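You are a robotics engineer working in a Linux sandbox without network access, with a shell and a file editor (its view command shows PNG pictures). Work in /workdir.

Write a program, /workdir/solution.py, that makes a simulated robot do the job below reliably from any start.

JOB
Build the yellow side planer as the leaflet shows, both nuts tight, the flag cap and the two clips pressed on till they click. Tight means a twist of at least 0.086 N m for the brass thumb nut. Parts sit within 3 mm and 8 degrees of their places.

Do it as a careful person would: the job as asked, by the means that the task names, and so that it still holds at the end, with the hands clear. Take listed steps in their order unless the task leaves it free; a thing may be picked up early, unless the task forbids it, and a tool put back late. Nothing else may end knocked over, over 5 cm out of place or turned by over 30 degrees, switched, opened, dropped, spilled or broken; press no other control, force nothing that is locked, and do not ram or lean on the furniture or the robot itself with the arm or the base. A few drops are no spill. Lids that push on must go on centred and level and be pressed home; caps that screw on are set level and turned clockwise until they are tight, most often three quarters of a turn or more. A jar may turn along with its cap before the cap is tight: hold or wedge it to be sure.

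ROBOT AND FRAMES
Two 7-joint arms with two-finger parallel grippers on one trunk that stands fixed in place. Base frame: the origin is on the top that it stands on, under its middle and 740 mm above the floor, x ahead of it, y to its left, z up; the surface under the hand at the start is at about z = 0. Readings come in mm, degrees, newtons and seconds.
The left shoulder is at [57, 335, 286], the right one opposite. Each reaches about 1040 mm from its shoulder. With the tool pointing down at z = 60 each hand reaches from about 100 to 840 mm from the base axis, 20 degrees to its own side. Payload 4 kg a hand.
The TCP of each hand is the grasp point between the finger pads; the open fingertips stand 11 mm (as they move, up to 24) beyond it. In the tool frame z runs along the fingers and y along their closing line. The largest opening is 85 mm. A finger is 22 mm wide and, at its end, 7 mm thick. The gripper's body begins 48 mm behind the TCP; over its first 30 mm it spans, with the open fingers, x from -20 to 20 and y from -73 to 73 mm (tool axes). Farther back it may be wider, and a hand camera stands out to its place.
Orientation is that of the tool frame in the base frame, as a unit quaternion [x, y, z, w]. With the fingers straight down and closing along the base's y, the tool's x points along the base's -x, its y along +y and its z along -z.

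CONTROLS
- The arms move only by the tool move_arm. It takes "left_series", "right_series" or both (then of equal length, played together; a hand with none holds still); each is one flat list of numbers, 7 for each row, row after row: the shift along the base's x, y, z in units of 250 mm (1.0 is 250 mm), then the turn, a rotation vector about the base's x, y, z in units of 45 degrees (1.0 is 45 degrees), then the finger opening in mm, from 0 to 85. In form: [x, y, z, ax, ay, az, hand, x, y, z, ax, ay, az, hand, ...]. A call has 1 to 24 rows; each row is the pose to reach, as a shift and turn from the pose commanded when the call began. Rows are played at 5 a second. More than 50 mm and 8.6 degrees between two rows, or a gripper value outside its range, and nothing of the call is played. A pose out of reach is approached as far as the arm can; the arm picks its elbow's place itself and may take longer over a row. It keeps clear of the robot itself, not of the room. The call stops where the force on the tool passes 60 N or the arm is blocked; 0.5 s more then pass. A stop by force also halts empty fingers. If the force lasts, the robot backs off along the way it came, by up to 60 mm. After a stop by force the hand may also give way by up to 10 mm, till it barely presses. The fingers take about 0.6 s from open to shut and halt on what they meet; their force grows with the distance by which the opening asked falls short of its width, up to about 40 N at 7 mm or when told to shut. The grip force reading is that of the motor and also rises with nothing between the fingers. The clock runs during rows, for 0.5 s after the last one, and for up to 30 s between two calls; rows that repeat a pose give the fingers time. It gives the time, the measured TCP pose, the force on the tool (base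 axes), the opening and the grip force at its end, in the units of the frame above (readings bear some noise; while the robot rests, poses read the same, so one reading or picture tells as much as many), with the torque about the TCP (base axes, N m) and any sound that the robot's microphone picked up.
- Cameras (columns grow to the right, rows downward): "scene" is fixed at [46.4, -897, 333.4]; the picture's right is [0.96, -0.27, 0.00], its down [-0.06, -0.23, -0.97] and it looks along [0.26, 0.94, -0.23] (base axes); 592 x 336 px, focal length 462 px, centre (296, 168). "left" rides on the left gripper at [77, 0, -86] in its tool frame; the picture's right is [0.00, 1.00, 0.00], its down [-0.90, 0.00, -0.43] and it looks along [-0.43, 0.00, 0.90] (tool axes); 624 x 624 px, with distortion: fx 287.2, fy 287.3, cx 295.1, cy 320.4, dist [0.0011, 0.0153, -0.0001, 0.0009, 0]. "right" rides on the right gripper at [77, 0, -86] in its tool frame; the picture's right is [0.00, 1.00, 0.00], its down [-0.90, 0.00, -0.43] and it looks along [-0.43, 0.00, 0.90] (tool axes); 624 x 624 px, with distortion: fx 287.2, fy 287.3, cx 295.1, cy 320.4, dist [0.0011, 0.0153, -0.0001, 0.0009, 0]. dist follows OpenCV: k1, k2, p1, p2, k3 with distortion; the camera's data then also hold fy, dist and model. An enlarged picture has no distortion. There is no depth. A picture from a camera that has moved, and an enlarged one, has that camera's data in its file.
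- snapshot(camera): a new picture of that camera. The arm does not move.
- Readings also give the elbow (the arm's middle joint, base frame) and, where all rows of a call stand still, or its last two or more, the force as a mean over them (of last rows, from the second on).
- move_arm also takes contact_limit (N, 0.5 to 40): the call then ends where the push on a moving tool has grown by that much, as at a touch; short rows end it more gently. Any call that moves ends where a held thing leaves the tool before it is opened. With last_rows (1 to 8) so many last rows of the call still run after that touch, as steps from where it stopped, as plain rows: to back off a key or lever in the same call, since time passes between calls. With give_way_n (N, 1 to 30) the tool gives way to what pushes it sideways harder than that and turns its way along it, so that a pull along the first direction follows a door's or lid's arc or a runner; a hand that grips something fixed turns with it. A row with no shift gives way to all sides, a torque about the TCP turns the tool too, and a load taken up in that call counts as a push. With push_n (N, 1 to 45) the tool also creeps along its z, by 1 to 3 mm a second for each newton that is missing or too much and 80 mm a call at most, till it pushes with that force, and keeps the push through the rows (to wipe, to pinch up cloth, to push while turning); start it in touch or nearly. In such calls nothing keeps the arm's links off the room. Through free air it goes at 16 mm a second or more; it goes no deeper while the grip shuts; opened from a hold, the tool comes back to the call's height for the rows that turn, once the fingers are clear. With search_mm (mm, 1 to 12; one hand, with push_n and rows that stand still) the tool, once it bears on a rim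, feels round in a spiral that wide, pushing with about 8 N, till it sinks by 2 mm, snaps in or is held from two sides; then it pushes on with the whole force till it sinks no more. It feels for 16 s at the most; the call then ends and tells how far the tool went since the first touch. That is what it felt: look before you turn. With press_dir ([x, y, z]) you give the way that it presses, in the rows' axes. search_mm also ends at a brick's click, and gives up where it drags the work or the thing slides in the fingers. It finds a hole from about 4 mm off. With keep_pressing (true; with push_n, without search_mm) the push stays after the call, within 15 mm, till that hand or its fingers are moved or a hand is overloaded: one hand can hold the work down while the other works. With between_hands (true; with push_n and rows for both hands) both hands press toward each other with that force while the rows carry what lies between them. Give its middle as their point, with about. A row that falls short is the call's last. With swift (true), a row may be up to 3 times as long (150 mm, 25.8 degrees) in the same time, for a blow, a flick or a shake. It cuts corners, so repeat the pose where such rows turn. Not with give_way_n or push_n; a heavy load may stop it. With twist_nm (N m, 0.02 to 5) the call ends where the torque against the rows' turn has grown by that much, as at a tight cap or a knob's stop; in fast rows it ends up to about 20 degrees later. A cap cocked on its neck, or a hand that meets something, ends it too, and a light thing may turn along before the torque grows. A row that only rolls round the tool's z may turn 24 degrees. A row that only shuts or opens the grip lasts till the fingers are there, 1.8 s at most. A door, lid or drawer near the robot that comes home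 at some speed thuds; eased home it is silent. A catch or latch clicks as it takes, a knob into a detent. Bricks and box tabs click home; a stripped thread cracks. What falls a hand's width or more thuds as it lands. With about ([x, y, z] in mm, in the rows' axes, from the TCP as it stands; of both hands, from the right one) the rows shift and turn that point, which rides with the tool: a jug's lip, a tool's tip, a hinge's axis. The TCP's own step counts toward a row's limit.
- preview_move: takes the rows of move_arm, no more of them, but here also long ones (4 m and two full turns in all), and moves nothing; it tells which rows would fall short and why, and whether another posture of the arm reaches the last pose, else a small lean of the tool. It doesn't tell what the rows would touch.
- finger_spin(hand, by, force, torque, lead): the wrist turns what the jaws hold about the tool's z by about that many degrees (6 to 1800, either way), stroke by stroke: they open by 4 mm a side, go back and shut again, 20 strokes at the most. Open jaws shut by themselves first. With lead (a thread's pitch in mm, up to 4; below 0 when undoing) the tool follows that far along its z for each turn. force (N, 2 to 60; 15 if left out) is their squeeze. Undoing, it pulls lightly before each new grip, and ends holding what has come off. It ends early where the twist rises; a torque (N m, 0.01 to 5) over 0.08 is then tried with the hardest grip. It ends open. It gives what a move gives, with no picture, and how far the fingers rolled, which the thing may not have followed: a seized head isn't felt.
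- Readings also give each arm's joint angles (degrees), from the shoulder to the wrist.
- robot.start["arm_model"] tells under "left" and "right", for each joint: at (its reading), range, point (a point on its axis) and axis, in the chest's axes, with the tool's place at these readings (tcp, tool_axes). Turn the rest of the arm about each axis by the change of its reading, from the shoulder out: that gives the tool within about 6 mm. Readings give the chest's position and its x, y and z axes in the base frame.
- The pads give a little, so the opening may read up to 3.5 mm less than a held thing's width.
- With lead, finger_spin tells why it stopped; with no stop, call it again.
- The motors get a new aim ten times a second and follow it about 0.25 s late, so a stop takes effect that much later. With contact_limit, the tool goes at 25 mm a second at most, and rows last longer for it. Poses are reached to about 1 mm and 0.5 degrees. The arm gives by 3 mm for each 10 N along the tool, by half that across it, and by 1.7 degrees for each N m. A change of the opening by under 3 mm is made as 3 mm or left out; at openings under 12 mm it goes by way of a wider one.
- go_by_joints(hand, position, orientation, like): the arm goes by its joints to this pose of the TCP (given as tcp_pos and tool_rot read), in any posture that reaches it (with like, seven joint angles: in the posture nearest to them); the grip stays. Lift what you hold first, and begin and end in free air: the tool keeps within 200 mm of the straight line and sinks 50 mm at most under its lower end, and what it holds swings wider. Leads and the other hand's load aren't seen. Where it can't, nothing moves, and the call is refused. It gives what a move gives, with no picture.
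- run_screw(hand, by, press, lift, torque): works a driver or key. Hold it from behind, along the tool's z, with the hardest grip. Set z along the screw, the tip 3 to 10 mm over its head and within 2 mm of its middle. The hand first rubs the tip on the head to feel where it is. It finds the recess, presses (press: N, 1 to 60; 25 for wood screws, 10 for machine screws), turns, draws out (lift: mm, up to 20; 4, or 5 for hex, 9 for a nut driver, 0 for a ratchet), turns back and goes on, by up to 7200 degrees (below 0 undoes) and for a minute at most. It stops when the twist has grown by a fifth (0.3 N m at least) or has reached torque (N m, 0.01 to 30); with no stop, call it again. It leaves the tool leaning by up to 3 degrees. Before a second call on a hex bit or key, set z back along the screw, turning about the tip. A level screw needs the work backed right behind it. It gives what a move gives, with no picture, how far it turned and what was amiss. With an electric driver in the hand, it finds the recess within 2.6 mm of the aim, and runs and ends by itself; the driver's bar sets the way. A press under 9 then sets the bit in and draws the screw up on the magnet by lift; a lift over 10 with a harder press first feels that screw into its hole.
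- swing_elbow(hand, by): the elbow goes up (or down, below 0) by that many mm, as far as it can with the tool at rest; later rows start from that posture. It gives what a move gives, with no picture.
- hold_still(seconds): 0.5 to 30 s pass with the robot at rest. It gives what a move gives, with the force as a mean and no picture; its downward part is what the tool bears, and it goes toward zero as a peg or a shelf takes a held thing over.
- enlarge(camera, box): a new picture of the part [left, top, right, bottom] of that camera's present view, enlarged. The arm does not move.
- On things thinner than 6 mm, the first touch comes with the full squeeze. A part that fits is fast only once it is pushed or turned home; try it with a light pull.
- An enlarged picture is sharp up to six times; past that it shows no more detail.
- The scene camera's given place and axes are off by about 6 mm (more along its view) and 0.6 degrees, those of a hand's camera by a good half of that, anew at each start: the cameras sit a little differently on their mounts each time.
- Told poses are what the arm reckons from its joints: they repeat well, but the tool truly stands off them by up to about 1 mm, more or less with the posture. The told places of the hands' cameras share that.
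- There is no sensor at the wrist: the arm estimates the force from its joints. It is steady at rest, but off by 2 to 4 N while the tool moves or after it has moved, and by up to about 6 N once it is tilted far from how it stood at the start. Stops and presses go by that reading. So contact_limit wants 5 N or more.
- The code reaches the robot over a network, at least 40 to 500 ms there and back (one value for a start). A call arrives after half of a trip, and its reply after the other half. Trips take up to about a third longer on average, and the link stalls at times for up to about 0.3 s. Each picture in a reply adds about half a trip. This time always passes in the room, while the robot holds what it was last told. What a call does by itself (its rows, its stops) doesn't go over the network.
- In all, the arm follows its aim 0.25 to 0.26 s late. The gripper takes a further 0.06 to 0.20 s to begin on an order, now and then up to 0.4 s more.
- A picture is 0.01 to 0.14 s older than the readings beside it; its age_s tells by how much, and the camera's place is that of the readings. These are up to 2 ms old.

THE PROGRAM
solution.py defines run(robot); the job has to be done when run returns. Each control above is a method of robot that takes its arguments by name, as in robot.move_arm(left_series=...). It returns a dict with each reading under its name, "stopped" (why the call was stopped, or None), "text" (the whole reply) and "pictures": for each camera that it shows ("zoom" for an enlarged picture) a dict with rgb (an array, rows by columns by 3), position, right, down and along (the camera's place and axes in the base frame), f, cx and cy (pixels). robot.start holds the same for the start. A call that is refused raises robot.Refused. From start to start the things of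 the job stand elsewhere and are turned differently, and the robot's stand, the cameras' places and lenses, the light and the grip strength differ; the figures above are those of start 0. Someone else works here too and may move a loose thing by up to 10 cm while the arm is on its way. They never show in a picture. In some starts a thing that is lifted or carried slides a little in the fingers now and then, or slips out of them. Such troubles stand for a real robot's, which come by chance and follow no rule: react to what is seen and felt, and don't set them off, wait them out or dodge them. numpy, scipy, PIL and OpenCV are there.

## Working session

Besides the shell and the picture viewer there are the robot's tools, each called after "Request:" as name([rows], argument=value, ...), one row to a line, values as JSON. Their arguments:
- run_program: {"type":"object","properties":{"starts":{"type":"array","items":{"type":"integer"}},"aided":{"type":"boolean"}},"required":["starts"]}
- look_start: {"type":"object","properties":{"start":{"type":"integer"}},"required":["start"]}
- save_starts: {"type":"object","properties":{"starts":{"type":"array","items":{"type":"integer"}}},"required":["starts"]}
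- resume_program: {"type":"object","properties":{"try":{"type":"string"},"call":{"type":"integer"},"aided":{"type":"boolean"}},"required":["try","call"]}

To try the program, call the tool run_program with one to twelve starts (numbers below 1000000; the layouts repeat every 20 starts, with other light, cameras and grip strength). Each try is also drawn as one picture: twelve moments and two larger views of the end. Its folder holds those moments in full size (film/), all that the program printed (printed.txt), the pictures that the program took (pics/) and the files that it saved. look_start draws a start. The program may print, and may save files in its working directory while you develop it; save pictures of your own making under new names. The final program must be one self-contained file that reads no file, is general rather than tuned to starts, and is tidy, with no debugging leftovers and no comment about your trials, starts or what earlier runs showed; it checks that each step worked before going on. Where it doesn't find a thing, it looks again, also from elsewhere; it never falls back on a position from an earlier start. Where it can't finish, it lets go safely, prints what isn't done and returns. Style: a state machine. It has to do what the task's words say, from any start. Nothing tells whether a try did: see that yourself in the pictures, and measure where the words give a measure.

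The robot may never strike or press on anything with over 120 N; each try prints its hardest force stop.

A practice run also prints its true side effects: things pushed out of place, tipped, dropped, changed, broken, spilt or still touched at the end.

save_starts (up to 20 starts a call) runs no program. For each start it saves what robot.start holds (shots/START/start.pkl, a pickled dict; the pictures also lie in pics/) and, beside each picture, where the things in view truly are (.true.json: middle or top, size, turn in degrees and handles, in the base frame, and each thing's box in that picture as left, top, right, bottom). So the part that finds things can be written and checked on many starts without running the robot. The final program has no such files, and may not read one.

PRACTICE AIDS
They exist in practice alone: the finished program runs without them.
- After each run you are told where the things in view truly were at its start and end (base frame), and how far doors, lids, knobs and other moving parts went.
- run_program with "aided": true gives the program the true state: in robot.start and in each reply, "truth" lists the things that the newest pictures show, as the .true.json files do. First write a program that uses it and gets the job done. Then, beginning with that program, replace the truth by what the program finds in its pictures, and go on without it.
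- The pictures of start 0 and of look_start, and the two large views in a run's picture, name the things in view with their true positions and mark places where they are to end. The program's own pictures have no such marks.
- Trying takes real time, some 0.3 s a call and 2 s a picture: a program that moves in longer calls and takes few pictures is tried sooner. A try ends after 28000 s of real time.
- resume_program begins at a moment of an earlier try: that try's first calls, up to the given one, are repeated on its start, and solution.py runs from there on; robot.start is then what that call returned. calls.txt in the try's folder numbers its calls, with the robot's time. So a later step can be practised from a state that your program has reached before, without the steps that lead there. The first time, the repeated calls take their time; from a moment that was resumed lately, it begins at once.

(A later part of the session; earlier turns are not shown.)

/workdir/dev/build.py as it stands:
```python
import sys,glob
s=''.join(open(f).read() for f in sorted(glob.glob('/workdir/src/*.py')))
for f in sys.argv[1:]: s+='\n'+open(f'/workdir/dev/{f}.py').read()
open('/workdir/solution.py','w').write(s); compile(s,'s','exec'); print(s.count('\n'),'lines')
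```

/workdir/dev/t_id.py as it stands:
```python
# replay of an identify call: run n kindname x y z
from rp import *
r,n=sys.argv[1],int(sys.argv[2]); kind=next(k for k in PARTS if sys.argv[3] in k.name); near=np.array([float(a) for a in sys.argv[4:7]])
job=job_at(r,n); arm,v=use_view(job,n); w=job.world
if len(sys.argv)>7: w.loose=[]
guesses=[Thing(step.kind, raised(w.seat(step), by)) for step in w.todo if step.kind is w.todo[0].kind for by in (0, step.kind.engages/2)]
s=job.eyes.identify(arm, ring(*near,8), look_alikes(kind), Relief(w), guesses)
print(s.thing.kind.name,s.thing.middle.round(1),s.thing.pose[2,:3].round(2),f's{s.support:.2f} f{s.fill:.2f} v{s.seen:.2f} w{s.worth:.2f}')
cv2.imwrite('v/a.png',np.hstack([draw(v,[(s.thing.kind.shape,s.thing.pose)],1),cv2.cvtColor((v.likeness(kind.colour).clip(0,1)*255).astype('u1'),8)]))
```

```bash
cd /workdir && python3 dev/build.py debug dbg2 && python3 -c "import ast;ast.parse(open('solution.py').read())" && python3 dev/t_id.py 033_start136 10 slug 0 0 0 2>&1 | tail -1; rm -rf /tmp/src_038; cp -r src /tmp/src_038; df -h /workdir | tail -1
```

```text
2695 lines
FileNotFoundError: [Errno 2] No such file or directory: '/workdir/runs/033_start136/v0010.pk'
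/dev/vda        252G   14G   68G  17% /
```

Request:
run_program(starts=[152,156,157,172,176,177,140,141,144,147,148,149])

```text
start 152: the program ran to its end; ended at 1514 s after 544 calls; force stops 0; side effects: none; picture: runs/038_start152/film.png
truly, at the start (base frame, mm): ballast slug middle [331.0, 290.0, 27.0], turned 162.0 degrees; ballast slug middle [166.0, 219.0, 27.0], turned -123.0 degrees; ballast slug middle [144.0, 291.0, 9.0], turned 24.0 degrees; ballast slug middle [165.0, 184.0, 27.0], turned 173.0 degrees; short foam float middle [104.0, 212.0, 9.0], turned -16.0 degrees; long foam float middle [285.0, 180.0, 27.0], turned -90.0 degrees; planer cover middle [405.0, 205.0, 33.0], turned -90.0 degrees; tow arm middle [407.0, -175.0, 48.0], turned 43.0 degrees; tail bracket middle [486.0, -406.0, 25.0], turned 1.0 degrees; strike flag middle [327.0, -294.0, 31.0], turned -180.0 degrees; red release clip middle [216.0, -253.0, 25.0], turned -10.0 degrees; blue release clip middle [142.0, -378.0, 7.0], turned 150.0 degrees; brass thumb nut middle [351.0, 51.0, 25.0], turned -148.0 degrees; brass thumb nut middle [104.0, -171.0, 7.0], turned -139.0 degrees; flag cap middle [138.0, -215.0, 6.0], turned 50.0 degrees; planer leaflet middle [586.0, -59.0, 133.0], turned -90.0 degrees
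truly, at the end (base frame, mm): ballast slug middle [249.0, -130.0, 31.0], turned 163.0 degrees; ballast slug middle [249.0, -30.0, 31.0], turned -127.0 degrees; ballast slug middle [249.0, 20.0, 31.0], turned 43.0 degrees; ballast slug middle [249.0, -80.0, 31.0], turned 177.0 degrees; short foam float middle [293.0, 26.0, 31.0], turned 90.0 degrees; long foam float middle [293.0, -77.0, 31.0], turned -90.0 degrees; planer cover middle [280.0, -39.0, 47.0], turned -90.0 degrees; tow arm middle [293.0, 9.0, 74.0], turned -91.0 degrees; tail bracket middle [294.0, -130.0, 60.0], turned -91.0 degrees; strike flag middle [341.0, -78.0, 48.0], turned -90.0 degrees; red release clip middle [293.0, 29.0, 116.0], turned -91.0 degrees; blue release clip middle [294.0, -111.0, 88.0], turned -89.0 degrees; brass thumb nut middle [293.0, -10.0, 57.0], turned -107.0 degrees; brass thumb nut middle [293.0, -148.0, 57.0], turned -162.0 degrees; flag cap middle [288.0, -59.0, 60.0], turned 37.0 degrees
== RAKE left c10.3 lean 40 by [ -0. -90.] 4s
INSERT: the left arm was stopped: stopped in row 3 (left hand): the held thing left the tool; the commanded pose is now the measured one
GRASP: the fingers did not shut on the red clip
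== NO PLAN blue clip 18s
== RAKE right c7.3 lean 50 by [ -0. -90.] 3s
== NO PLAN blue clip 16s
== RAKE right c6.7 lean 40 by [ -0. -90.] 2s
The planer is built.
calls 544 pics 171 real 3209s cpu 228s

start 156: the program ran to its end; ended at 1588 s after 625 calls; force stops 0; side effects: none; picture: runs/038_start156/film.png
truly, at the start (base frame, mm): ballast slug middle [168.0, 35.0, 27.0], turned 159.0 degrees; ballast slug middle [334.0, 193.0, 27.0], turned -134.0 degrees; ballast slug middle [116.0, 182.0, 9.0], turned 83.0 degrees; ballast slug middle [111.0, 60.0, 9.0], turned 175.0 degrees; short foam float middle [137.0, 126.0, 18.0], turned 175.0 degrees; long foam float middle [249.0, 178.0, 27.0], turned 124.0 degrees; planer cover middle [405.0, 105.0, 33.0], turned -90.0 degrees; tow arm middle [434.0, -148.0, 48.0], turned 25.0 degrees; tail bracket middle [305.0, -518.0, 34.0], turned -17.0 degrees; strike flag middle [327.0, -394.0, 31.0], turned -180.0 degrees; red release clip middle [148.0, -240.0, 7.0], turned 15.0 degrees; blue release clip middle [233.0, -517.0, 25.0], turned -123.0 degrees; brass thumb nut middle [393.0, -85.0, 25.0], turned 159.0 degrees; brass thumb nut middle [252.0, -396.0, 25.0], turned 19.0 degrees; flag cap middle [213.0, -199.0, 24.0], turned -47.0 degrees; planer leaflet middle [577.0, -128.0, 133.0], turned -89.0 degrees
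truly, at the end (base frame, mm): ballast slug middle [248.0, -229.0, 31.0], turned -140.0 degrees; long foam float middle [293.0, -177.0, 31.0], turned 89.0 degrees; planer cover middle [280.0, -140.0, 47.0], turned -90.0 degrees; tow arm middle [293.0, -92.0, 74.0], turned -91.0 degrees; tail bracket middle [292.0, -231.0, 60.0], turned -92.0 degrees; strike flag middle [341.0, -180.0, 48.0], turned -91.0 degrees; red release clip middle [294.0, -72.0, 116.0], turned -91.0 degrees; blue release clip middle [293.0, -212.0, 88.0], turned -90.0 degrees; brass thumb nut middle [293.0, -110.0, 57.0], turned 136.0 degrees; brass thumb nut middle [292.0, -248.0, 57.0], turned 1.0 degrees; flag cap middle [288.0, -160.0, 60.0], turned -41.0 degrees
RELEASE: the cover is caught above its seat; it is taken anew
RELEASE: the cover is caught above its seat; it is taken anew
== RAKE left c3.5 lean 20 by [-45.   77.9] 2s
== RAKE left c3.7 lean 20 by [-45.   77.9] 2s
== RAKE left c4.2 lean 10 by [-23.3  86.9] 2s
== RAKE left c2.0 lean 10 by [-23.3  86.9] 2s
The planer is built.
calls 625 pics 183 real 3422s cpu 194s

start 157: the program ran to its end; ended at 1714 s after 560 calls; force stops 0; side effects: none; picture: runs/038_start157/film.png
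truly, at the start (base frame, mm): ballast slug middle [177.0, 205.0, 27.0], turned -142.0 degrees; ballast slug middle [152.0, 287.0, 9.0], turned -176.0 degrees; ballast slug middle [250.0, 300.0, 27.0], turned 169.0 degrees; ballast slug middle [213.0, 247.0, 27.0], turned -13.0 degrees; short foam float middle [122.0, 142.0, 9.0], turned -113.0 degrees; long foam float middle [279.0, 212.0, 27.0], turned 81.0 degrees; planer cover middle [405.0, 205.0, 33.0], turned -90.0 degrees; tow arm middle [385.0, -53.0, 48.0], turned -19.0 degrees; tail bracket middle [445.0, -287.0, 34.0], turned -84.0 degrees; strike flag middle [326.0, -294.0, 31.0], turned -180.0 degrees; red release clip middle [128.0, -269.0, 7.0], turned 40.0 degrees; blue release clip middle [223.0, -353.0, 25.0], turned -139.0 degrees; brass thumb nut middle [442.0, 10.0, 25.0], turned 22.0 degrees; brass thumb nut middle [251.0, -197.0, 25.0], turned 85.0 degrees; flag cap middle [175.0, -16.0, 24.0], turned 44.0 degrees; planer leaflet middle [575.0, -40.0, 133.0], turned -90.0 degrees
truly, at the end (base frame, mm): ballast slug middle [248.0, 20.0, 31.0], turned -50.0 degrees; ballast slug middle [249.0, -30.0, 31.0], turned -91.0 degrees; ballast slug middle [249.0, -80.0, 31.0], turned 163.0 degrees; ballast slug middle [250.0, -130.0, 31.0], turned -19.0 degrees; short foam float middle [292.0, 26.0, 31.0], turned -179.0 degrees; long foam float middle [293.0, -77.0, 31.0], turned 91.0 degrees; planer cover middle [280.0, -40.0, 47.0], turned -89.0 degrees; tow arm middle [293.0, 9.0, 74.0], turned -90.0 degrees; tail bracket middle [294.0, -130.0, 60.0], turned -91.0 degrees; strike flag middle [342.0, -78.0, 48.0], turned -90.0 degrees; red release clip middle [128.0, -269.0, 7.0], turned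 40.0 degrees; blue release clip middle [223.0, -353.0, 25.0], turned -139.0 degrees; brass thumb nut middle [292.0, -10.0, 57.0], turned 10.0 degrees; brass thumb nut middle [294.0, -148.0, 57.0], turned 65.0 degrees; flag cap middle [288.0, -60.0, 60.0], turned 50.0 degrees
CARRY: the right arm was stopped: stopped in row 8 (right hand): the held thing left the tool; the commanded pose is now the measured one
APPROACH: the slug is not where it was seen
== RAKE None 1s
== RAKE None 0s
SET_ASIDE: the right arm was stopped: stopped in row 2 (right hand): the held thing left the tool; the commanded pose is now the measured one
== RAKE None 0s
CARRY: the right arm was stopped: stopped in row 7 (right hand): the held thing left the tool; the commanded pose is now the measured one
CARRY: the right arm was stopped: stopped in row 1 (right hand): the held thing left the tool; the commanded pose is now the measured one
== RAKE right c7.1 lean 50 by [-23.3  86.9] 14s
== RAKE right c7.0 lean 50 by [-23.3  86.9] 13s
== RAKE right c7.0 lean 50 by [-23.3  86.9] 12s
== RAKE right c7.0 lean 50 by [-23.3  86.9] 13s
== RAKE right c7.0 lean 50 by [-23.3  86.9] 13s
== RAKE right c7.1 lean 50 by [-23.3  86.9] 12s
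== RAKE right c7.1 lean 50 by [-23.3  86.9] 12s
== RAKE right c7.1 lean 50 by [-23.3  86.9] 12s
== RAKE right c7.1 lean 50 by [-23.3  86.9] 12s
== RAKE right c7.1 lean 50 by [-23.3  86.9] 13s
== RAKE right c7.1 lean 50 by [-23.3  86.9] 13s
Not done: red clip, blue clip
calls 560 pics 198 real 3539s cpu 565s

start 172: the program ran to its end; ended at 1994 s after 677 calls; force stops 0; side effects: none; picture: runs/038_start172/film.png
truly, at the start (base frame, mm): ballast slug middle [331.0, 290.0, 27.0], turned 162.0 degrees; ballast slug middle [166.0, 219.0, 27.0], turned -123.0 degrees; ballast slug middle [144.0, 291.0, 9.0], turned 24.0 degrees; ballast slug middle [165.0, 184.0, 27.0], turned 173.0 degrees; short foam float middle [104.0, 212.0, 9.0], turned -16.0 degrees; long foam float middle [285.0, 180.0, 27.0], turned -90.0 degrees; planer cover middle [405.0, 205.0, 33.0], turned -90.0 degrees; tow arm middle [407.0, -176.0, 48.0], turned 43.0 degrees; tail bracket middle [486.0, -406.0, 25.0], turned 1.0 degrees; strike flag middle [326.0, -294.0, 31.0], turned -180.0 degrees; red release clip middle [216.0, -253.0, 25.0], turned -10.0 degrees; brass thumb nut middle [351.0, 51.0, 25.0], turned -148.0 degrees; brass thumb nut middle [104.0, -171.0, 7.0], turned -139.0 degrees; flag cap middle [138.0, -215.0, 6.0], turned 50.0 degrees; planer leaflet middle [586.0, -60.0, 133.0], turned -90.0 degrees; planer hull middle [280.0, -40.0, 39.0], turned -90.0 degrees
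truly, at the end (base frame, mm): ballast slug middle [248.0, -128.0, 31.0], turned 162.0 degrees; ballast slug middle [250.0, -28.0, 31.0], turned -129.0 degrees; ballast slug middle [250.0, 22.0, 31.0], turned 38.0 degrees; ballast slug middle [249.0, -78.0, 31.0], turned 172.0 degrees; long foam float middle [293.0, -76.0, 31.0], turned -91.0 degrees; planer cover middle [281.0, -39.0, 47.0], turned -91.0 degrees; tow arm middle [295.0, 10.0, 74.0], turned -92.0 degrees; tail bracket middle [293.0, -129.0, 60.0], turned -94.0 degrees; strike flag middle [342.0, -78.0, 48.0], turned -91.0 degrees; red release clip middle [296.0, 29.0, 116.0], turned -91.0 degrees; blue release clip middle [294.0, -111.0, 88.0], turned 89.0 degrees; brass thumb nut middle [294.0, -9.0, 57.0], turned 113.0 degrees; brass thumb nut middle [292.0, -147.0, 57.0], turned -155.0 degrees; flag cap middle [289.0, -59.0, 60.0], turned 50.0 degrees
== RAKE left c10.0 lean 40 by [ -0. -90.] 4s
== RAKE left c9.7 lean 40 by [ -0. -90.] 5s
== RAKE left c9.8 lean 40 by [ -0. -90.] 5s
== RAKE left c9.8 lean 40 by [ -0. -90.] 4s
== RAKE left c9.8 lean 40 by [ -0. -90.] 4s
== RAKE left c9.8 lean 40 by [ -0. -90.] 4s
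GRASP: the fingers did not shut on the slug
GRASP: the left arm was stopped: stopped in row 2 (left hand): the held thing left the tool; the commanded pose is now the measured one
RECOVER: the left arm was stopped: stopped in row 2 (left hand): the held thing left the tool; the commanded pose is now the measured one
GRASP: the left arm was stopped: stopped in row 3 (left hand): the held thing left the tool; the commanded pose is now the measured one
== RAKE right c6.5 lean 40 by [ -0. -90.] 3s
The planer is built.
calls 677 pics 251 real 3907s cpu 538s

start 176: the program ran to its end; ended at 1016 s after 369 calls; force stops 0; side effects: none; picture: runs/038_start176/film.png
truly, at the start (base frame, mm): ballast slug middle [168.0, 35.0, 27.0], turned 159.0 degrees; ballast slug middle [334.0, 193.0, 27.0], turned -134.0 degrees; ballast slug middle [116.0, 182.0, 9.0], turned 83.0 degrees; ballast slug middle [111.0, 60.0, 9.0], turned 175.0 degrees; short foam float middle [137.0, 126.0, 18.0], turned 175.0 degrees; long foam float middle [249.0, 178.0, 27.0], turned 124.0 degrees; planer cover middle [405.0, 105.0, 33.0], turned -90.0 degrees; tow arm middle [434.0, -148.0, 48.0], turned 25.0 degrees; tail bracket middle [305.0, -518.0, 34.0], turned -17.0 degrees; strike flag middle [327.0, -394.0, 31.0], turned -180.0 degrees; red release clip middle [148.0, -240.0, 7.0], turned 15.0 degrees; blue release clip middle [233.0, -517.0, 25.0], turned -123.0 degrees; brass thumb nut middle [393.0, -85.0, 25.0], turned 159.0 degrees; brass thumb nut middle [252.0, -396.0, 25.0], turned 19.0 degrees; flag cap middle [213.0, -199.0, 24.0], turned -47.0 degrees; planer leaflet middle [577.0, -128.0, 133.0], turned -89.0 degrees
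truly, at the end (base frame, mm): ballast slug middle [249.0, -180.0, 31.0], turned -139.0 degrees; long foam float middle [292.0, -178.0, 31.0], turned 89.0 degrees; planer cover middle [280.0, -140.0, 47.0], turned -91.0 degrees; tow arm middle [294.0, -92.0, 74.0], turned -92.0 degrees; tail bracket middle [292.0, -231.0, 60.0], turned -90.0 degrees; strike flag middle [327.0, -394.0, 31.0], turned -180.0 degrees; red release clip middle [148.0, -240.0, 7.0], turned 15.0 degrees; blue release clip middle [233.0, -517.0, 25.0], turned -123.0 degrees; brass thumb nut middle [294.0, -110.0, 57.0], turned 137.0 degrees; brass thumb nut middle [410.0, -91.0, 25.0], turned 85.0 degrees; flag cap middle [213.0, -199.0, 24.0], turned -47.0 degrees
CARRY: the left arm was stopped: stopped in row 14 (left hand): the held thing left the tool; the commanded pose is now the measured one
Not done: thumb nut, flag, flag cap, red clip, blue clip
calls 369 pics 119 real 2204s cpu 165s

start 177: the program ran to its end; ended at 1457 s after 500 calls; force stops 0; side effects: none; picture: runs/038_start177/film.png
truly, at the start (base frame, mm): ballast slug middle [177.0, 205.0, 27.0], turned -142.0 degrees; ballast slug middle [152.0, 287.0, 9.0], turned -176.0 degrees; ballast slug middle [250.0, 300.0, 27.0], turned 169.0 degrees; ballast slug middle [213.0, 247.0, 27.0], turned -13.0 degrees; short foam float middle [122.0, 142.0, 9.0], turned -113.0 degrees; long foam float middle [279.0, 212.0, 27.0], turned 81.0 degrees; planer cover middle [405.0, 205.0, 33.0], turned -90.0 degrees; tow arm middle [385.0, -53.0, 48.0], turned -19.0 degrees; tail bracket middle [445.0, -287.0, 34.0], turned -84.0 degrees; strike flag middle [326.0, -294.0, 31.0], turned -180.0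 degrees; red release clip middle [128.0, -269.0, 7.0], turned 40.0 degrees; blue release clip middle [223.0, -353.0, 25.0], turned -139.0 degrees; brass thumb nut middle [442.0, 10.0, 25.0], turned 22.0 degrees; brass thumb nut middle [251.0, -197.0, 25.0], turned 85.0 degrees; flag cap middle [175.0, -16.0, 24.0], turned 44.0 degrees; planer leaflet middle [575.0, -40.0, 133.0], turned -90.0 degrees
truly, at the end (base frame, mm): ballast slug middle [249.0, -30.0, 31.0], turned 163.0 degrees; ballast slug middle [249.0, -80.0, 31.0], turned -15.0 degrees; long foam float middle [294.0, -77.0, 31.0], turned 90.0 degrees; planer cover middle [280.0, -40.0, 47.0], turned -90.0 degrees; tow arm middle [294.0, 8.0, 74.0], turned -92.0 degrees; tail bracket middle [294.0, -130.0, 60.0], turned -90.0 degrees; strike flag middle [342.0, -79.0, 48.0], turned -90.0 degrees; red release clip middle [295.0, 28.0, 116.0], turned 89.0 degrees; blue release clip middle [294.0, -112.0, 88.0], turned 90.0 degrees; brass thumb nut middle [293.0, -10.0, 57.0], turned 5.0 degrees; brass thumb nut middle [294.0, -148.0, 57.0], turned 62.0 degrees
== RAKE None 1s
GRASP: the fingers did not shut on the slug
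== RAKE right c7.2 lean 50 by [-23.3  86.9] 13s
The planer is built.
calls 500 pics 152 real 3173s cpu 183s

start 140: the program ran to its end; ended at 1074 s after 458 calls; force stops 0; side effects: none; picture: runs/038_start140/film.png
truly, at the start (base frame, mm): ballast slug middle [163.0, 206.0, 9.0], turned -47.0 degrees; ballast slug middle [190.0, 150.0, 9.0], turned -174.0 degrees; ballast slug middle [196.0, 221.0, 9.0], turned 10.0 degrees; ballast slug middle [282.0, 214.0, 27.0], turned 62.0 degrees; short foam float middle [335.0, 300.0, 27.0], turned -90.0 degrees; long foam float middle [335.0, 180.0, 27.0], turned -90.0 degrees; planer cover middle [448.0, 211.0, 33.0], turned 89.0 degrees; tow arm middle [472.0, -8.0, 48.0], turned -37.0 degrees; tail bracket middle [494.0, -303.0, 34.0], turned 35.0 degrees; strike flag middle [377.0, -294.0, 31.0], turned -180.0 degrees; red release clip middle [214.0, -39.0, 25.0], turned 115.0 degrees; blue release clip middle [284.0, -398.0, 25.0], turned 159.0 degrees; brass thumb nut middle [413.0, -118.0, 25.0], turned -86.0 degrees; brass thumb nut middle [212.0, -125.0, 25.0], turned 117.0 degrees; flag cap middle [152.0, -14.0, 6.0], turned 167.0 degrees; planer leaflet middle [638.0, -43.0, 133.0], turned -90.0 degrees
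truly, at the end (base frame, mm): ballast slug middle [300.0, -79.0, 31.0], turned 56.0 degrees; short foam float middle [343.0, 26.0, 31.0], turned -90.0 degrees; long foam float middle [344.0, -76.0, 31.0], turned -90.0 degrees; planer cover middle [330.0, -39.0, 47.0], turned -90.0 degrees; tow arm middle [344.0, 10.0, 74.0], turned -92.0 degrees; tail bracket middle [344.0, -129.0, 60.0], turned -90.0 degrees; strike flag middle [392.0, -77.0, 48.0], turned -90.0 degrees; red release clip middle [344.0, 29.0, 116.0], turned 89.0 degrees; blue release clip middle [344.0, -111.0, 88.0], turned -89.0 degrees; brass thumb nut middle [344.0, -147.0, 57.0], turned -95.0 degrees; brass thumb nut middle [343.0, -9.0, 57.0], turned 92.0 degrees; flag cap middle [338.0, -59.0, 60.0], turned 162.0 degrees
The planer is built.
calls 458 pics 146 real 2539s cpu 76s

start 141: the program ran to its end; ended at 1490 s after 528 calls; force stops 0; side effects: none; picture: runs/038_start141/film.png
truly, at the start (base frame, mm): ballast slug middle [319.0, 222.0, 27.0], turned -146.0 degrees; ballast slug middle [382.0, 238.0, 27.0], turned 179.0 degrees; ballast slug middle [272.0, 219.0, 27.0], turned -54.0 degrees; ballast slug middle [387.0, 270.0, 27.0], turned 113.0 degrees; short foam float middle [335.0, 350.0, 27.0], turned -90.0 degrees; long foam float middle [167.0, 275.0, 9.0], turned -108.0 degrees; planer cover middle [455.0, 255.0, 33.0], turned -90.0 degrees; tow arm middle [465.0, -63.0, 48.0], turned 58.0 degrees; tail bracket middle [509.0, -350.0, 34.0], turned 93.0 degrees; strike flag middle [377.0, -244.0, 31.0], turned -180.0 degrees; red release clip middle [198.0, -248.0, 18.0], turned -97.0 degrees; blue release clip middle [167.0, -292.0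, 7.0], turned -87.0 degrees; brass thumb nut middle [415.0, 44.0, 25.0], turned 72.0 degrees; brass thumb nut middle [195.0, -57.0, 7.0], turned -10.0 degrees; flag cap middle [200.0, -132.0, 6.0], turned -107.0 degrees; planer leaflet middle [627.0, 0.0, 133.0], turned -89.0 degrees
truly, at the end (base frame, mm): ballast slug middle [299.0, 22.0, 31.0], turned -146.0 degrees; ballast slug middle [297.0, -79.0, 31.0], turned -174.0 degrees; ballast slug middle [300.0, 72.0, 31.0], turned -60.0 degrees; ballast slug middle [298.0, -29.0, 31.0], turned 109.0 degrees; short foam float middle [345.0, 75.0, 31.0], turned -1.0 degrees; planer cover middle [330.0, 11.0, 47.0], turned -91.0 degrees; tow arm middle [345.0, 59.0, 74.0], turned -94.0 degrees; tail bracket middle [341.0, -79.0, 60.0], turned -92.0 degrees; strike flag middle [391.0, -29.0, 48.0], turned -92.0 degrees; red release clip middle [346.0, 79.0, 116.0], turned -92.0 degrees; blue release clip middle [342.0, -61.0, 88.0], turned -91.0 degrees; brass thumb nut middle [344.0, 41.0, 57.0], turned 56.0 degrees; brass thumb nut middle [341.0, -97.0, 57.0], turned -22.0 degrees; flag cap middle [338.0, -9.0, 60.0], turned -108.0 degrees
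CARRY: the left arm was stopped: stopped in row 14 (left hand): the held thing left the tool; the commanded pose is now the measured one
CARRY: the left arm was stopped: stopped in row 9 (left hand): the held thing left the tool; the commanded pose is now the measured one
The planer is built.
calls 528 pics 154 real 3274s cpu 91s

start 144: the program ran to its end; ended at 1276 s after 535 calls; force stops 0; side effects: none; picture: runs/038_start144/film.png
truly, at the start (base frame, mm): ballast slug middle [168.0, 150.0, 9.0], turned -2.0 degrees; ballast slug middle [273.0, 238.0, 27.0], turned 59.0 degrees; ballast slug middle [211.0, 276.0, 27.0], turned -62.0 degrees; ballast slug middle [152.0, 217.0, 9.0], turned -84.0 degrees; short foam float middle [335.0, 300.0, 27.0], turned -90.0 degrees; long foam float middle [335.0, 180.0, 27.0], turned -90.0 degrees; planer cover middle [455.0, 205.0, 33.0], turned -90.0 degrees; tow arm middle [321.0, -199.0, 48.0], turned -4.0 degrees; tail bracket middle [315.0, -346.0, 34.0], turned -60.0 degrees; strike flag middle [376.0, -294.0, 31.0], turned -180.0 degrees; red release clip middle [178.0, -275.0, 7.0], turned 137.0 degrees; blue release clip middle [192.0, -380.0, 16.0], turned -117.0 degrees; brass thumb nut middle [400.0, 11.0, 25.0], turned -171.0 degrees; brass thumb nut middle [224.0, -164.0, 25.0], turned -176.0 degrees; flag cap middle [245.0, -196.0, 24.0], turned -54.0 degrees; planer leaflet middle [638.0, -84.0, 133.0], turned -90.0 degrees
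truly, at the end (base frame, mm): ballast slug middle [298.0, -132.0, 31.0], turned -8.0 degrees; ballast slug middle [298.0, -82.0, 31.0], turned 59.0 degrees; ballast slug middle [298.0, 18.0, 31.0], turned -58.0 degrees; ballast slug middle [298.0, -32.0, 31.0], turned -86.0 degrees; short foam float middle [342.0, 23.0, 31.0], turned -90.0 degrees; long foam float middle [342.0, -80.0, 31.0], turned -90.0 degrees; planer cover middle [329.0, -42.0, 47.0], turned -90.0 degrees; tow arm middle [342.0, 6.0, 74.0], turned -92.0 degrees; tail bracket middle [342.0, -133.0, 60.0], turned -90.0 degrees; strike flag middle [390.0, -82.0, 48.0], turned -91.0 degrees; red release clip middle [343.0, 26.0, 116.0], turned -91.0 degrees; blue release clip middle [342.0, -114.0, 88.0], turned 90.0 degrees; brass thumb nut middle [342.0, -13.0, 57.0], turned -113.0 degrees; brass thumb nut middle [342.0, -151.0, 57.0], turned 169.0 degrees; flag cap middle [337.0, -62.0, 60.0], turned -48.0 degrees
CARRY: the right arm was stopped: stopped in row 6 (right hand): the held thing left the tool; the commanded pose is now the measured one
RELEASE: the cover is caught above its seat; it is taken anew
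APPROACH: the blue clip is not where it was seen
The planer is built.
calls 535 pics 162 real 3023s cpu 102s

start 147: the program ran to its end; ended at 1344 s after 524 calls; force stops 0; side effects: none; picture: runs/038_start147/film.png
truly, at the start (base frame, mm): ballast slug middle [291.0, 239.0, 27.0], turned -79.0 degrees; ballast slug middle [340.0, 195.0, 27.0], turned 29.0 degrees; ballast slug middle [218.0, 271.0, 27.0], turned -70.0 degrees; ballast slug middle [166.0, 181.0, 9.0], turned -9.0 degrees; short foam float middle [172.0, 343.0, 9.0], turned -144.0 degrees; long foam float middle [333.0, 335.0, 27.0], turned 103.0 degrees; planer cover middle [455.0, 255.0, 33.0], turned -90.0 degrees; tow arm middle [425.0, -44.0, 48.0], turned 56.0 degrees; tail bracket middle [499.0, -284.0, 34.0], turned -17.0 degrees; strike flag middle [376.0, -244.0, 31.0], turned -180.0 degrees; red release clip middle [168.0, -31.0, 7.0], turned 112.0 degrees; blue release clip middle [288.0, -330.0, 25.0], turned -81.0 degrees; brass thumb nut middle [492.0, -129.0, 25.0], turned -7.0 degrees; brass thumb nut middle [173.0, 87.0, 7.0], turned 119.0 degrees; flag cap middle [214.0, -10.0, 24.0], turned -63.0 degrees; planer hull middle [330.0, 10.0, 39.0], turned -90.0 degrees
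truly, at the end (base frame, mm): ballast slug middle [299.0, 20.0, 31.0], turned -78.0 degrees; ballast slug middle [301.0, -80.0, 31.0], turned 23.0 degrees; ballast slug middle [298.0, 70.0, 31.0], turned -69.0 degrees; ballast slug middle [300.0, -30.0, 31.0], turned -13.0 degrees; short foam float middle [342.0, 76.0, 31.0], turned -179.0 degrees; long foam float middle [344.0, -26.0, 31.0], turned 91.0 degrees; planer cover middle [330.0, 10.0, 47.0], turned -89.0 degrees; tow arm middle [342.0, 59.0, 74.0], turned -88.0 degrees; tail bracket middle [345.0, -80.0, 60.0], turned -87.0 degrees; strike flag middle [392.0, -28.0, 48.0], turned -89.0 degrees; red release clip middle [341.0, 78.0, 116.0], turned 86.0 degrees; blue release clip middle [344.0, -61.0, 88.0], turned -89.0 degrees; brass thumb nut middle [343.0, 41.0, 57.0], turned -32.0 degrees; brass thumb nut middle [346.0, -97.0, 57.0], turned 97.0 degrees; flag cap middle [338.0, -10.0, 60.0], turned -63.0 degrees
CARRY: the left arm was stopped: stopped in row 5 (left hand): the held thing left the tool; the commanded pose is now the measured one
GRASP: the right arm was stopped: stopped in row 4 (right hand): the held thing left the tool; the commanded pose is now the measured one
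The planer is built.
calls 524 pics 156 real 3025s cpu 98s

start 148: the program ran to its end; ended at 1204 s after 485 calls; force stops 0; side effects: none; picture: runs/038_start148/film.png
truly, at the start (base frame, mm): ballast slug middle [277.0, 286.0, 27.0], turned -90.0 degrees; ballast slug middle [173.0, 262.0, 9.0], turned -23.0 degrees; ballast slug middle [152.0, 202.0, 9.0], turned 142.0 degrees; ballast slug middle [223.0, 281.0, 27.0], turned 178.0 degrees; short foam float middle [335.0, 300.0, 27.0], turned -90.0 degrees; long foam float middle [335.0, 180.0, 27.0], turned -90.0 degrees; planer cover middle [455.0, 205.0, 33.0], turned -90.0 degrees; tow arm middle [414.0, -159.0, 48.0], turned 98.0 degrees; tail bracket middle [298.0, -414.0, 34.0], turned 129.0 degrees; strike flag middle [376.0, -294.0, 31.0], turned -180.0 degrees; red release clip middle [251.0, -254.0, 25.0], turned -35.0 degrees; blue release clip middle [160.0, -380.0, 8.0], turned 131.0 degrees; brass thumb nut middle [325.0, -220.0, 25.0], turned -90.0 degrees; brass thumb nut middle [173.0, -204.0, 7.0], turned -178.0 degrees; flag cap middle [236.0, 22.0, 24.0], turned -148.0 degrees; planer leaflet middle [637.0, -63.0, 133.0], turned -91.0 degrees
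truly, at the end (base frame, mm): ballast slug middle [299.0, -130.0, 31.0], turned -83.0 degrees; ballast slug middle [299.0, 21.0, 31.0], turned -30.0 degrees; ballast slug middle [299.0, -29.0, 31.0], turned -177.0 degrees; short foam float middle [343.0, 26.0, 31.0], turned -90.0 degrees; long foam float middle [343.0, -77.0, 31.0], turned -90.0 degrees; planer cover middle [331.0, -40.0, 47.0], turned -90.0 degrees; tow arm middle [344.0, 9.0, 74.0], turned -90.0 degrees; tail bracket middle [343.0, -130.0, 60.0], turned -92.0 degrees; strike flag middle [392.0, -79.0, 48.0], turned -91.0 degrees; red release clip middle [344.0, 28.0, 116.0], turned 90.0 degrees; blue release clip middle [344.0, -112.0, 88.0], turned -90.0 degrees; brass thumb nut middle [343.0, -10.0, 57.0], turned -106.0 degrees; brass thumb nut middle [343.0, -148.0, 57.0], turned 174.0 degrees; flag cap middle [338.0, -60.0, 60.0], turned -143.0 degrees
The planer is built.
calls 485 pics 146 real 2799s cpu 127s

start 149: the program ran to its end; ended at 1616 s after 600 calls; force stops 0; side effects: none; picture: runs/038_start149/film.png
truly, at the start (base frame, mm): ballast slug middle [151.0, 306.0, 9.0], turned 55.0 degrees; ballast slug middle [188.0, 233.0, 9.0], turned -23.0 degrees; ballast slug middle [319.0, 186.0, 27.0], turned -43.0 degrees; ballast slug middle [214.0, 349.0, 27.0], turned -80.0 degrees; short foam float middle [335.0, 350.0, 27.0], turned -90.0 degrees; long foam float middle [335.0, 259.0, 27.0], turned -172.0 degrees; planer cover middle [455.0, 255.0, 33.0], turned -90.0 degrees; tow arm middle [489.0, -211.0, 48.0], turned -94.0 degrees; tail bracket middle [445.0, -328.0, 34.0], turned -146.0 degrees; strike flag middle [377.0, -244.0,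 31.0], turned -180.0 degrees; red release clip middle [173.0, -1.0, 7.0], turned 19.0 degrees; blue release clip middle [221.0, -319.0, 25.0], turned -115.0 degrees; brass thumb nut middle [398.0, 19.0, 25.0], turned -5.0 degrees; brass thumb nut middle [166.0, -141.0, 7.0], turned 169.0 degrees; flag cap middle [183.0, 86.0, 6.0], turned 111.0 degrees; planer hull middle [330.0, 10.0, 39.0], turned -90.0 degrees
truly, at the end (base frame, mm): ballast slug middle [298.0, -78.0, 31.0], turned -46.0 degrees; short foam float middle [344.0, 77.0, 31.0], turned -91.0 degrees; long foam float middle [342.0, -26.0, 31.0], turned -91.0 degrees; planer cover middle [330.0, 12.0, 47.0], turned -91.0 degrees; tow arm middle [345.0, 60.0, 74.0], turned -93.0 degrees; tail bracket middle [341.0, -79.0, 60.0], turned -90.0 degrees; strike flag middle [391.0, -28.0, 48.0], turned -91.0 degrees; red release clip middle [346.0, 80.0, 116.0], turned -91.0 degrees; blue release clip middle [341.0, -61.0, 88.0], turned -91.0 degrees; brass thumb nut middle [342.0, -97.0, 57.0], turned -12.0 degrees; brass thumb nut middle [344.0, 41.0, 57.0], turned 150.0 degrees
CARRY: the right arm was stopped: stopped in row 11 (right hand): the held thing left the tool; the commanded pose is now the measured one
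CARRY: the right arm was stopped: stopped in row 4 (right hand): the held thing left the tool; the commanded pose is now the measured one
APPROACH: the flag is not where it was seen
The planer is built.
calls 600 pics 192 real 3343s cpu 213s
```

```bash
cd /workdir && tail -60 runs/038_start176/log.txt | cut -c1-230
```

```text
[CHOOSE #332 t875]
== thumb nut[409.7 -90.5  24.4] up[-0.  0. -1.] r c4.6 lean 30/44 w18/30 g0.9 VIA [380.1  97.2  29.5] up[-1.   0.  -0.3]  3s
[APPROACH #332 t875]
  #333 t880 move_a3 l  p[411.5 -91.2 217.3] F[-1.1 -0.5 -0.8] M[0.04, -0.17, -0.03] w29.2 g0.0  
  #334 t884 go_by_ l  p[342.7 431.8 525.3] F[-0.4 -0.6 -1. ] M[0.14, -0.18, -0.18] w29.2 g0.0 dq[ 3.2  0.   2.7 -0.3  0.2  0.3 -0.5] 
  #335 t892 go_by_ r  p[415.5 -88.7 216.1] F[ 0.7  1.7 -0.4] M[-0.21, 0.01, -0.01] w29.2 g0.0 dq[-0.1  0.2 -0.7 -0.2  0.4  0.4 -0.5] 
  #336 t894 move_a5 r  p[415.8 -88.6 100.8] F[ 1.   0.3 -0.5] M[-0.05, 0.17, -0.04] w29.2 g0.1  
   confirm#337 thumb nut[410.6 -90.2  24.3] up[-0. -0.  1.] s0.75 f0.76 v1.00 w1.82 d[   0.9    0.2  -12.6  -16.  -179.2   -0. ]
[CHOOSE #337 t894]
== thumb nut[410.6 -90.2  24.3] up[-0. -0.  1.] l c0.6 lean 0/0 w18/30 g0.2   2s
[APPROACH #337 t894]
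  #338 t898 move_a3 r  p[415.9 -88.8 216.8] F[ 0.4  1.1 -1.1] M[-0.06, 0.14, -0.08] w29.2 g0.1  
  #339 t907 go_by_ r  p[ 254.4 -560.   525.7] F[ 0.4  1.9 -0.9] M[-0.15, 0.08, -0.12] w29.2 g0.0 dq[ 1.9  0.2  1.3 -0.6  0.5  0.5 -0.6] 
  #340 t911 go_by_ l  p[411.3 -91.1 216.6] F[-0.5  0.4 -0.5] M[-0.05, -0.08, -0.01] w29.2 g0.1 dq[-1.   0.1 -1.9 -0.5  1.3  0.4 -0.9] 
  #341 t912 move_a5 l  p[411.4 -90.7 103.4] F[-1.2  0.4 -0.2] M[-0.04, -0.25, -0.09] w29.2 g0.1  
   confirm#342 thumb nut[409.9 -90.5  24.4] up[ 0.  0. -1.] s0.82 f0.85 v1.00 w1.98 d[ -0.7  -0.2  12.5  66.8 167.1  -0. ]
[CHOOSE #342 t912]
== thumb nut[409.9 -90.5  24.4] up[ 0.  0. -1.] r c4.5 lean 30/44 w18/30 g0.9 VIA [382.3 105.4  29.5] up[-1.   0.  -0.3]  2s
[APPROACH #342 t912]
  #343 t917 move_a3 l  p[411.3 -90.7 217.3] F[-1.3  0.1 -0.1] M[-0.09, -0.35, -0.08] w29.2 g0.1  
  #344 t921 go_by_ l  p[343.  431.2 526. ] F[-0.6 -0.5 -0.6] M[-0.04, -0.15, -0.14] w29.2 g0.1 dq[ 1.2  0.   1.1 -0.4  0.   0.2 -0.2] 
  #345 t930 go_by_ r  p[415.7 -92.3 216.5] F[ 1.6  1.8 -0.8] M[-0.09, 0.13, 0.18] w29.2 g0.1 dq[-2.2  0.  -3.8 -0.3  1.8 -0.3 -1.9] 
  #346 t931 move_a5 r  p[415.9 -92.4 101.1] F[-0.4  0.6 -0.9] M[-0.01, 0.03, 0.03] w29.2 g0.0  
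   confirm#347 thumb nut[411.  -90.6  24.3] up[-0.  0.  1.] s0.74 f0.79 v1.00 w1.85 d[   1.    -0.1  -12.6  -38.5 -175.8   -0.1]
[CHOOSE #347 t931]
== thumb nut[411.  -90.6  24.3] up[-0.  0.  1.] l c0.6 lean 0/0 w18/30 g0.2   2s
[APPROACH #347 t931]
  #348 t936 move_a3 r  p[416.2 -93.2 216.5] F[-0.5  0.3 -1.6] M[0.05, -0.04, -0.09] w29.2 g0.1  
  #349 t944 go_by_ r  p[ 254.1 -559.7  525.7] F[-1.8  1.8 -1.7] M[-0.07, -0.34, -0.1] w29.2 g0.1 dq[ 3.7  0.1  2.9 -0.5  0.6  0.4 -0.7] 
  #350 t948 go_by_ l  p[411.2 -91.  216.8] F[-1.6 -1.2 -0.3] M[0.08, -0.32, -0.03] w29.2 g0.0 dq[-0.9  0.  -1.9 -0.4  1.4  0.3 -0.9] 
  #351 t950 move_a5 l  p[411.3 -91.6 103.2] F[-1.6 -0.2  0.2] M[0.02, -0.18, 0.02] w29.2 g0.0  
   confirm#352 thumb nut[409.6 -90.5  24.4] up[-0.  0. -1.] s0.81 f0.89 v1.00 w2.03 d[ -1.4   0.1  12.5   8.  179.8   0.1]
[CHOOSE #352 t950]
== thumb nut[409.6 -90.5  24.4] up[-0.  0. -1.] r c4.6 lean 30/44 w18/30 g0.9 VIA [382.3 105.4  29.5] up[-1.   0.  -0.3]  3s
[APPROACH #352 t950]
  #353 t955 move_a3 l  p[411.5 -90.5 217.3] F[-1.5  0.6 -0.7] M[-0.2, -0.32, -0.05] w29.2 g0.0  
  #354 t959 go_by_ l  p[342.4 430.9 526. ] F[-1.4 -0.8  0.2] M[0.02, -0.28, -0.1] w29.2 g0.0 dq[ 2.4  0.   2.1 -0.4  0.1  0.4 -0.1] 
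  #355 t967 go_by_ r  p[415.9 -91.1 216.6] F[-0.1  0.5  0.6] M[0.01, -0.28, -0.07] w29.2 g0.2 dq[-0.4  0.  -0.8  0.1  0.4  0.2 -0.4] 
  #356 t969 move_a5 r  p[415.6 -90.1 100.9] F[-0.3  1.3 -0.1] M[-0.04, -0.11, 0.05] w29.2 g0.0  
   confirm#357 thumb nut[410.8 -90.3  24.3] up[-0. -0.  1.] s0.74 f0.77 v1.00 w1.81 d[   1.2    0.2  -12.5  -38.  -175.9   -0. ]
[CHOOSE #357 t969]
== thumb nut[410.8 -90.3  24.3] up[-0. -0.  1.] l c0.6 lean 0/0 w18/30 g0.2   2s
[APPROACH #357 t969]
  #358 t973 move_a3 r  p[415.8 -90.4 216.8] F[0.1 0.7 1.4] M[-0.1, -0.23, -0.01] w29.2 g0.0  
  #359 t981 go_by_ r  p[ 253.9 -559.2  525.2] F[-0.2  0.  -0.8] M[0.14, 0.0, -0.14] w29.2 g0.0 dq[ 1.3  0.   1.  -0.3  0.2  0.3 -0.3] 
  #360 t985 go_by_ l  p[411.1 -91.2 216.9] F[-0.6  1.1  0. ] M[-0.13, -0.06, -0.01] w29.2 g0.1 dq[-0.7  0.  -1.3 -0.3  0.8  0.2 -0.6] 
  #361 t987 move_a5 l  p[410.9 -91.  103.9] F[-1.2  0.1  0.3] M[0.04, -0.18, -0.08] w29.2 g0.0  
   confirm#362 thumb nut[409.4 -89.9  24.4] up[-0.  0. -1.] s0.76 f0.88 v1.00 w1.98 d[ -1.4   0.4  12.6  31.3 177.2   0. ]
[CHOOSE #362 t987]
== thumb nut[409.4 -89.9  24.4] up[-0.  0. -1.] r c4.6 lean 30/44 w18/30 g0.9 VIA [380.1  97.2  29.5] up[-1.   0.  -0.3]  2s
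[APPROACH #362 t987]
  #363 t992 move_a3 l  p[411.5 -90.3 217.5] F[-1.2 -0.3 -0.5] M[0.03, -0.26, -0.13] w29.2 g0.1  
  #364 t996 go_by_ l  p[342.4 431.4 525.2] F[-1.1 -1.4 -1.2] M[0.06, -0.27, -0.11] w29.2 g0.1 dq[ 1.5  0.   1.4 -0.3  0.   0.4 -0.4] 
  #365 t1004 go_by_ r  p[416.  -89.4 216. ] F[1.3 0.2 0.4] M[0.09, -0.13, 0.01] w29.2 g0.1 dq[-0.7  0.4 -1.6 -0.2  0.9  0.4 -1. ] 
  #366 t1005 move_a5 r  p[415.5 -89.1 101.4] F[-0.8  0.4 -1.9] M[-0.01, -0.09, 0.16] w29.2 g0.0  
   confirm#367 thumb nut[410.7 -90.3  24.3] up[-0. -0.  1.] s0.77 f0.77 v1.00 w1.84 d[   1.3   -0.4  -12.6  -37.7 -175.9   -0. ]
[FINISH #367 t1005]
  #368 t1008 move_a3 r  p[416.4 -89.7 216.8] F[ 0.7  0.5 -1.9] M[0.08, 0.12, -0.04] w29.2 g0.0  
  #369 t1016 go_by_ r  p[ 254.1 -559.2  525.1] F[-0.2  0.5 -1.5] M[-0.11, -0.13, 0.07] w29.2 g0.0 dq[ 1.6 -0.1  1.2 -0.1  0.2  0.1 -0.1] 
Not done: thumb nut, flag, flag cap, red clip, blue clip
```

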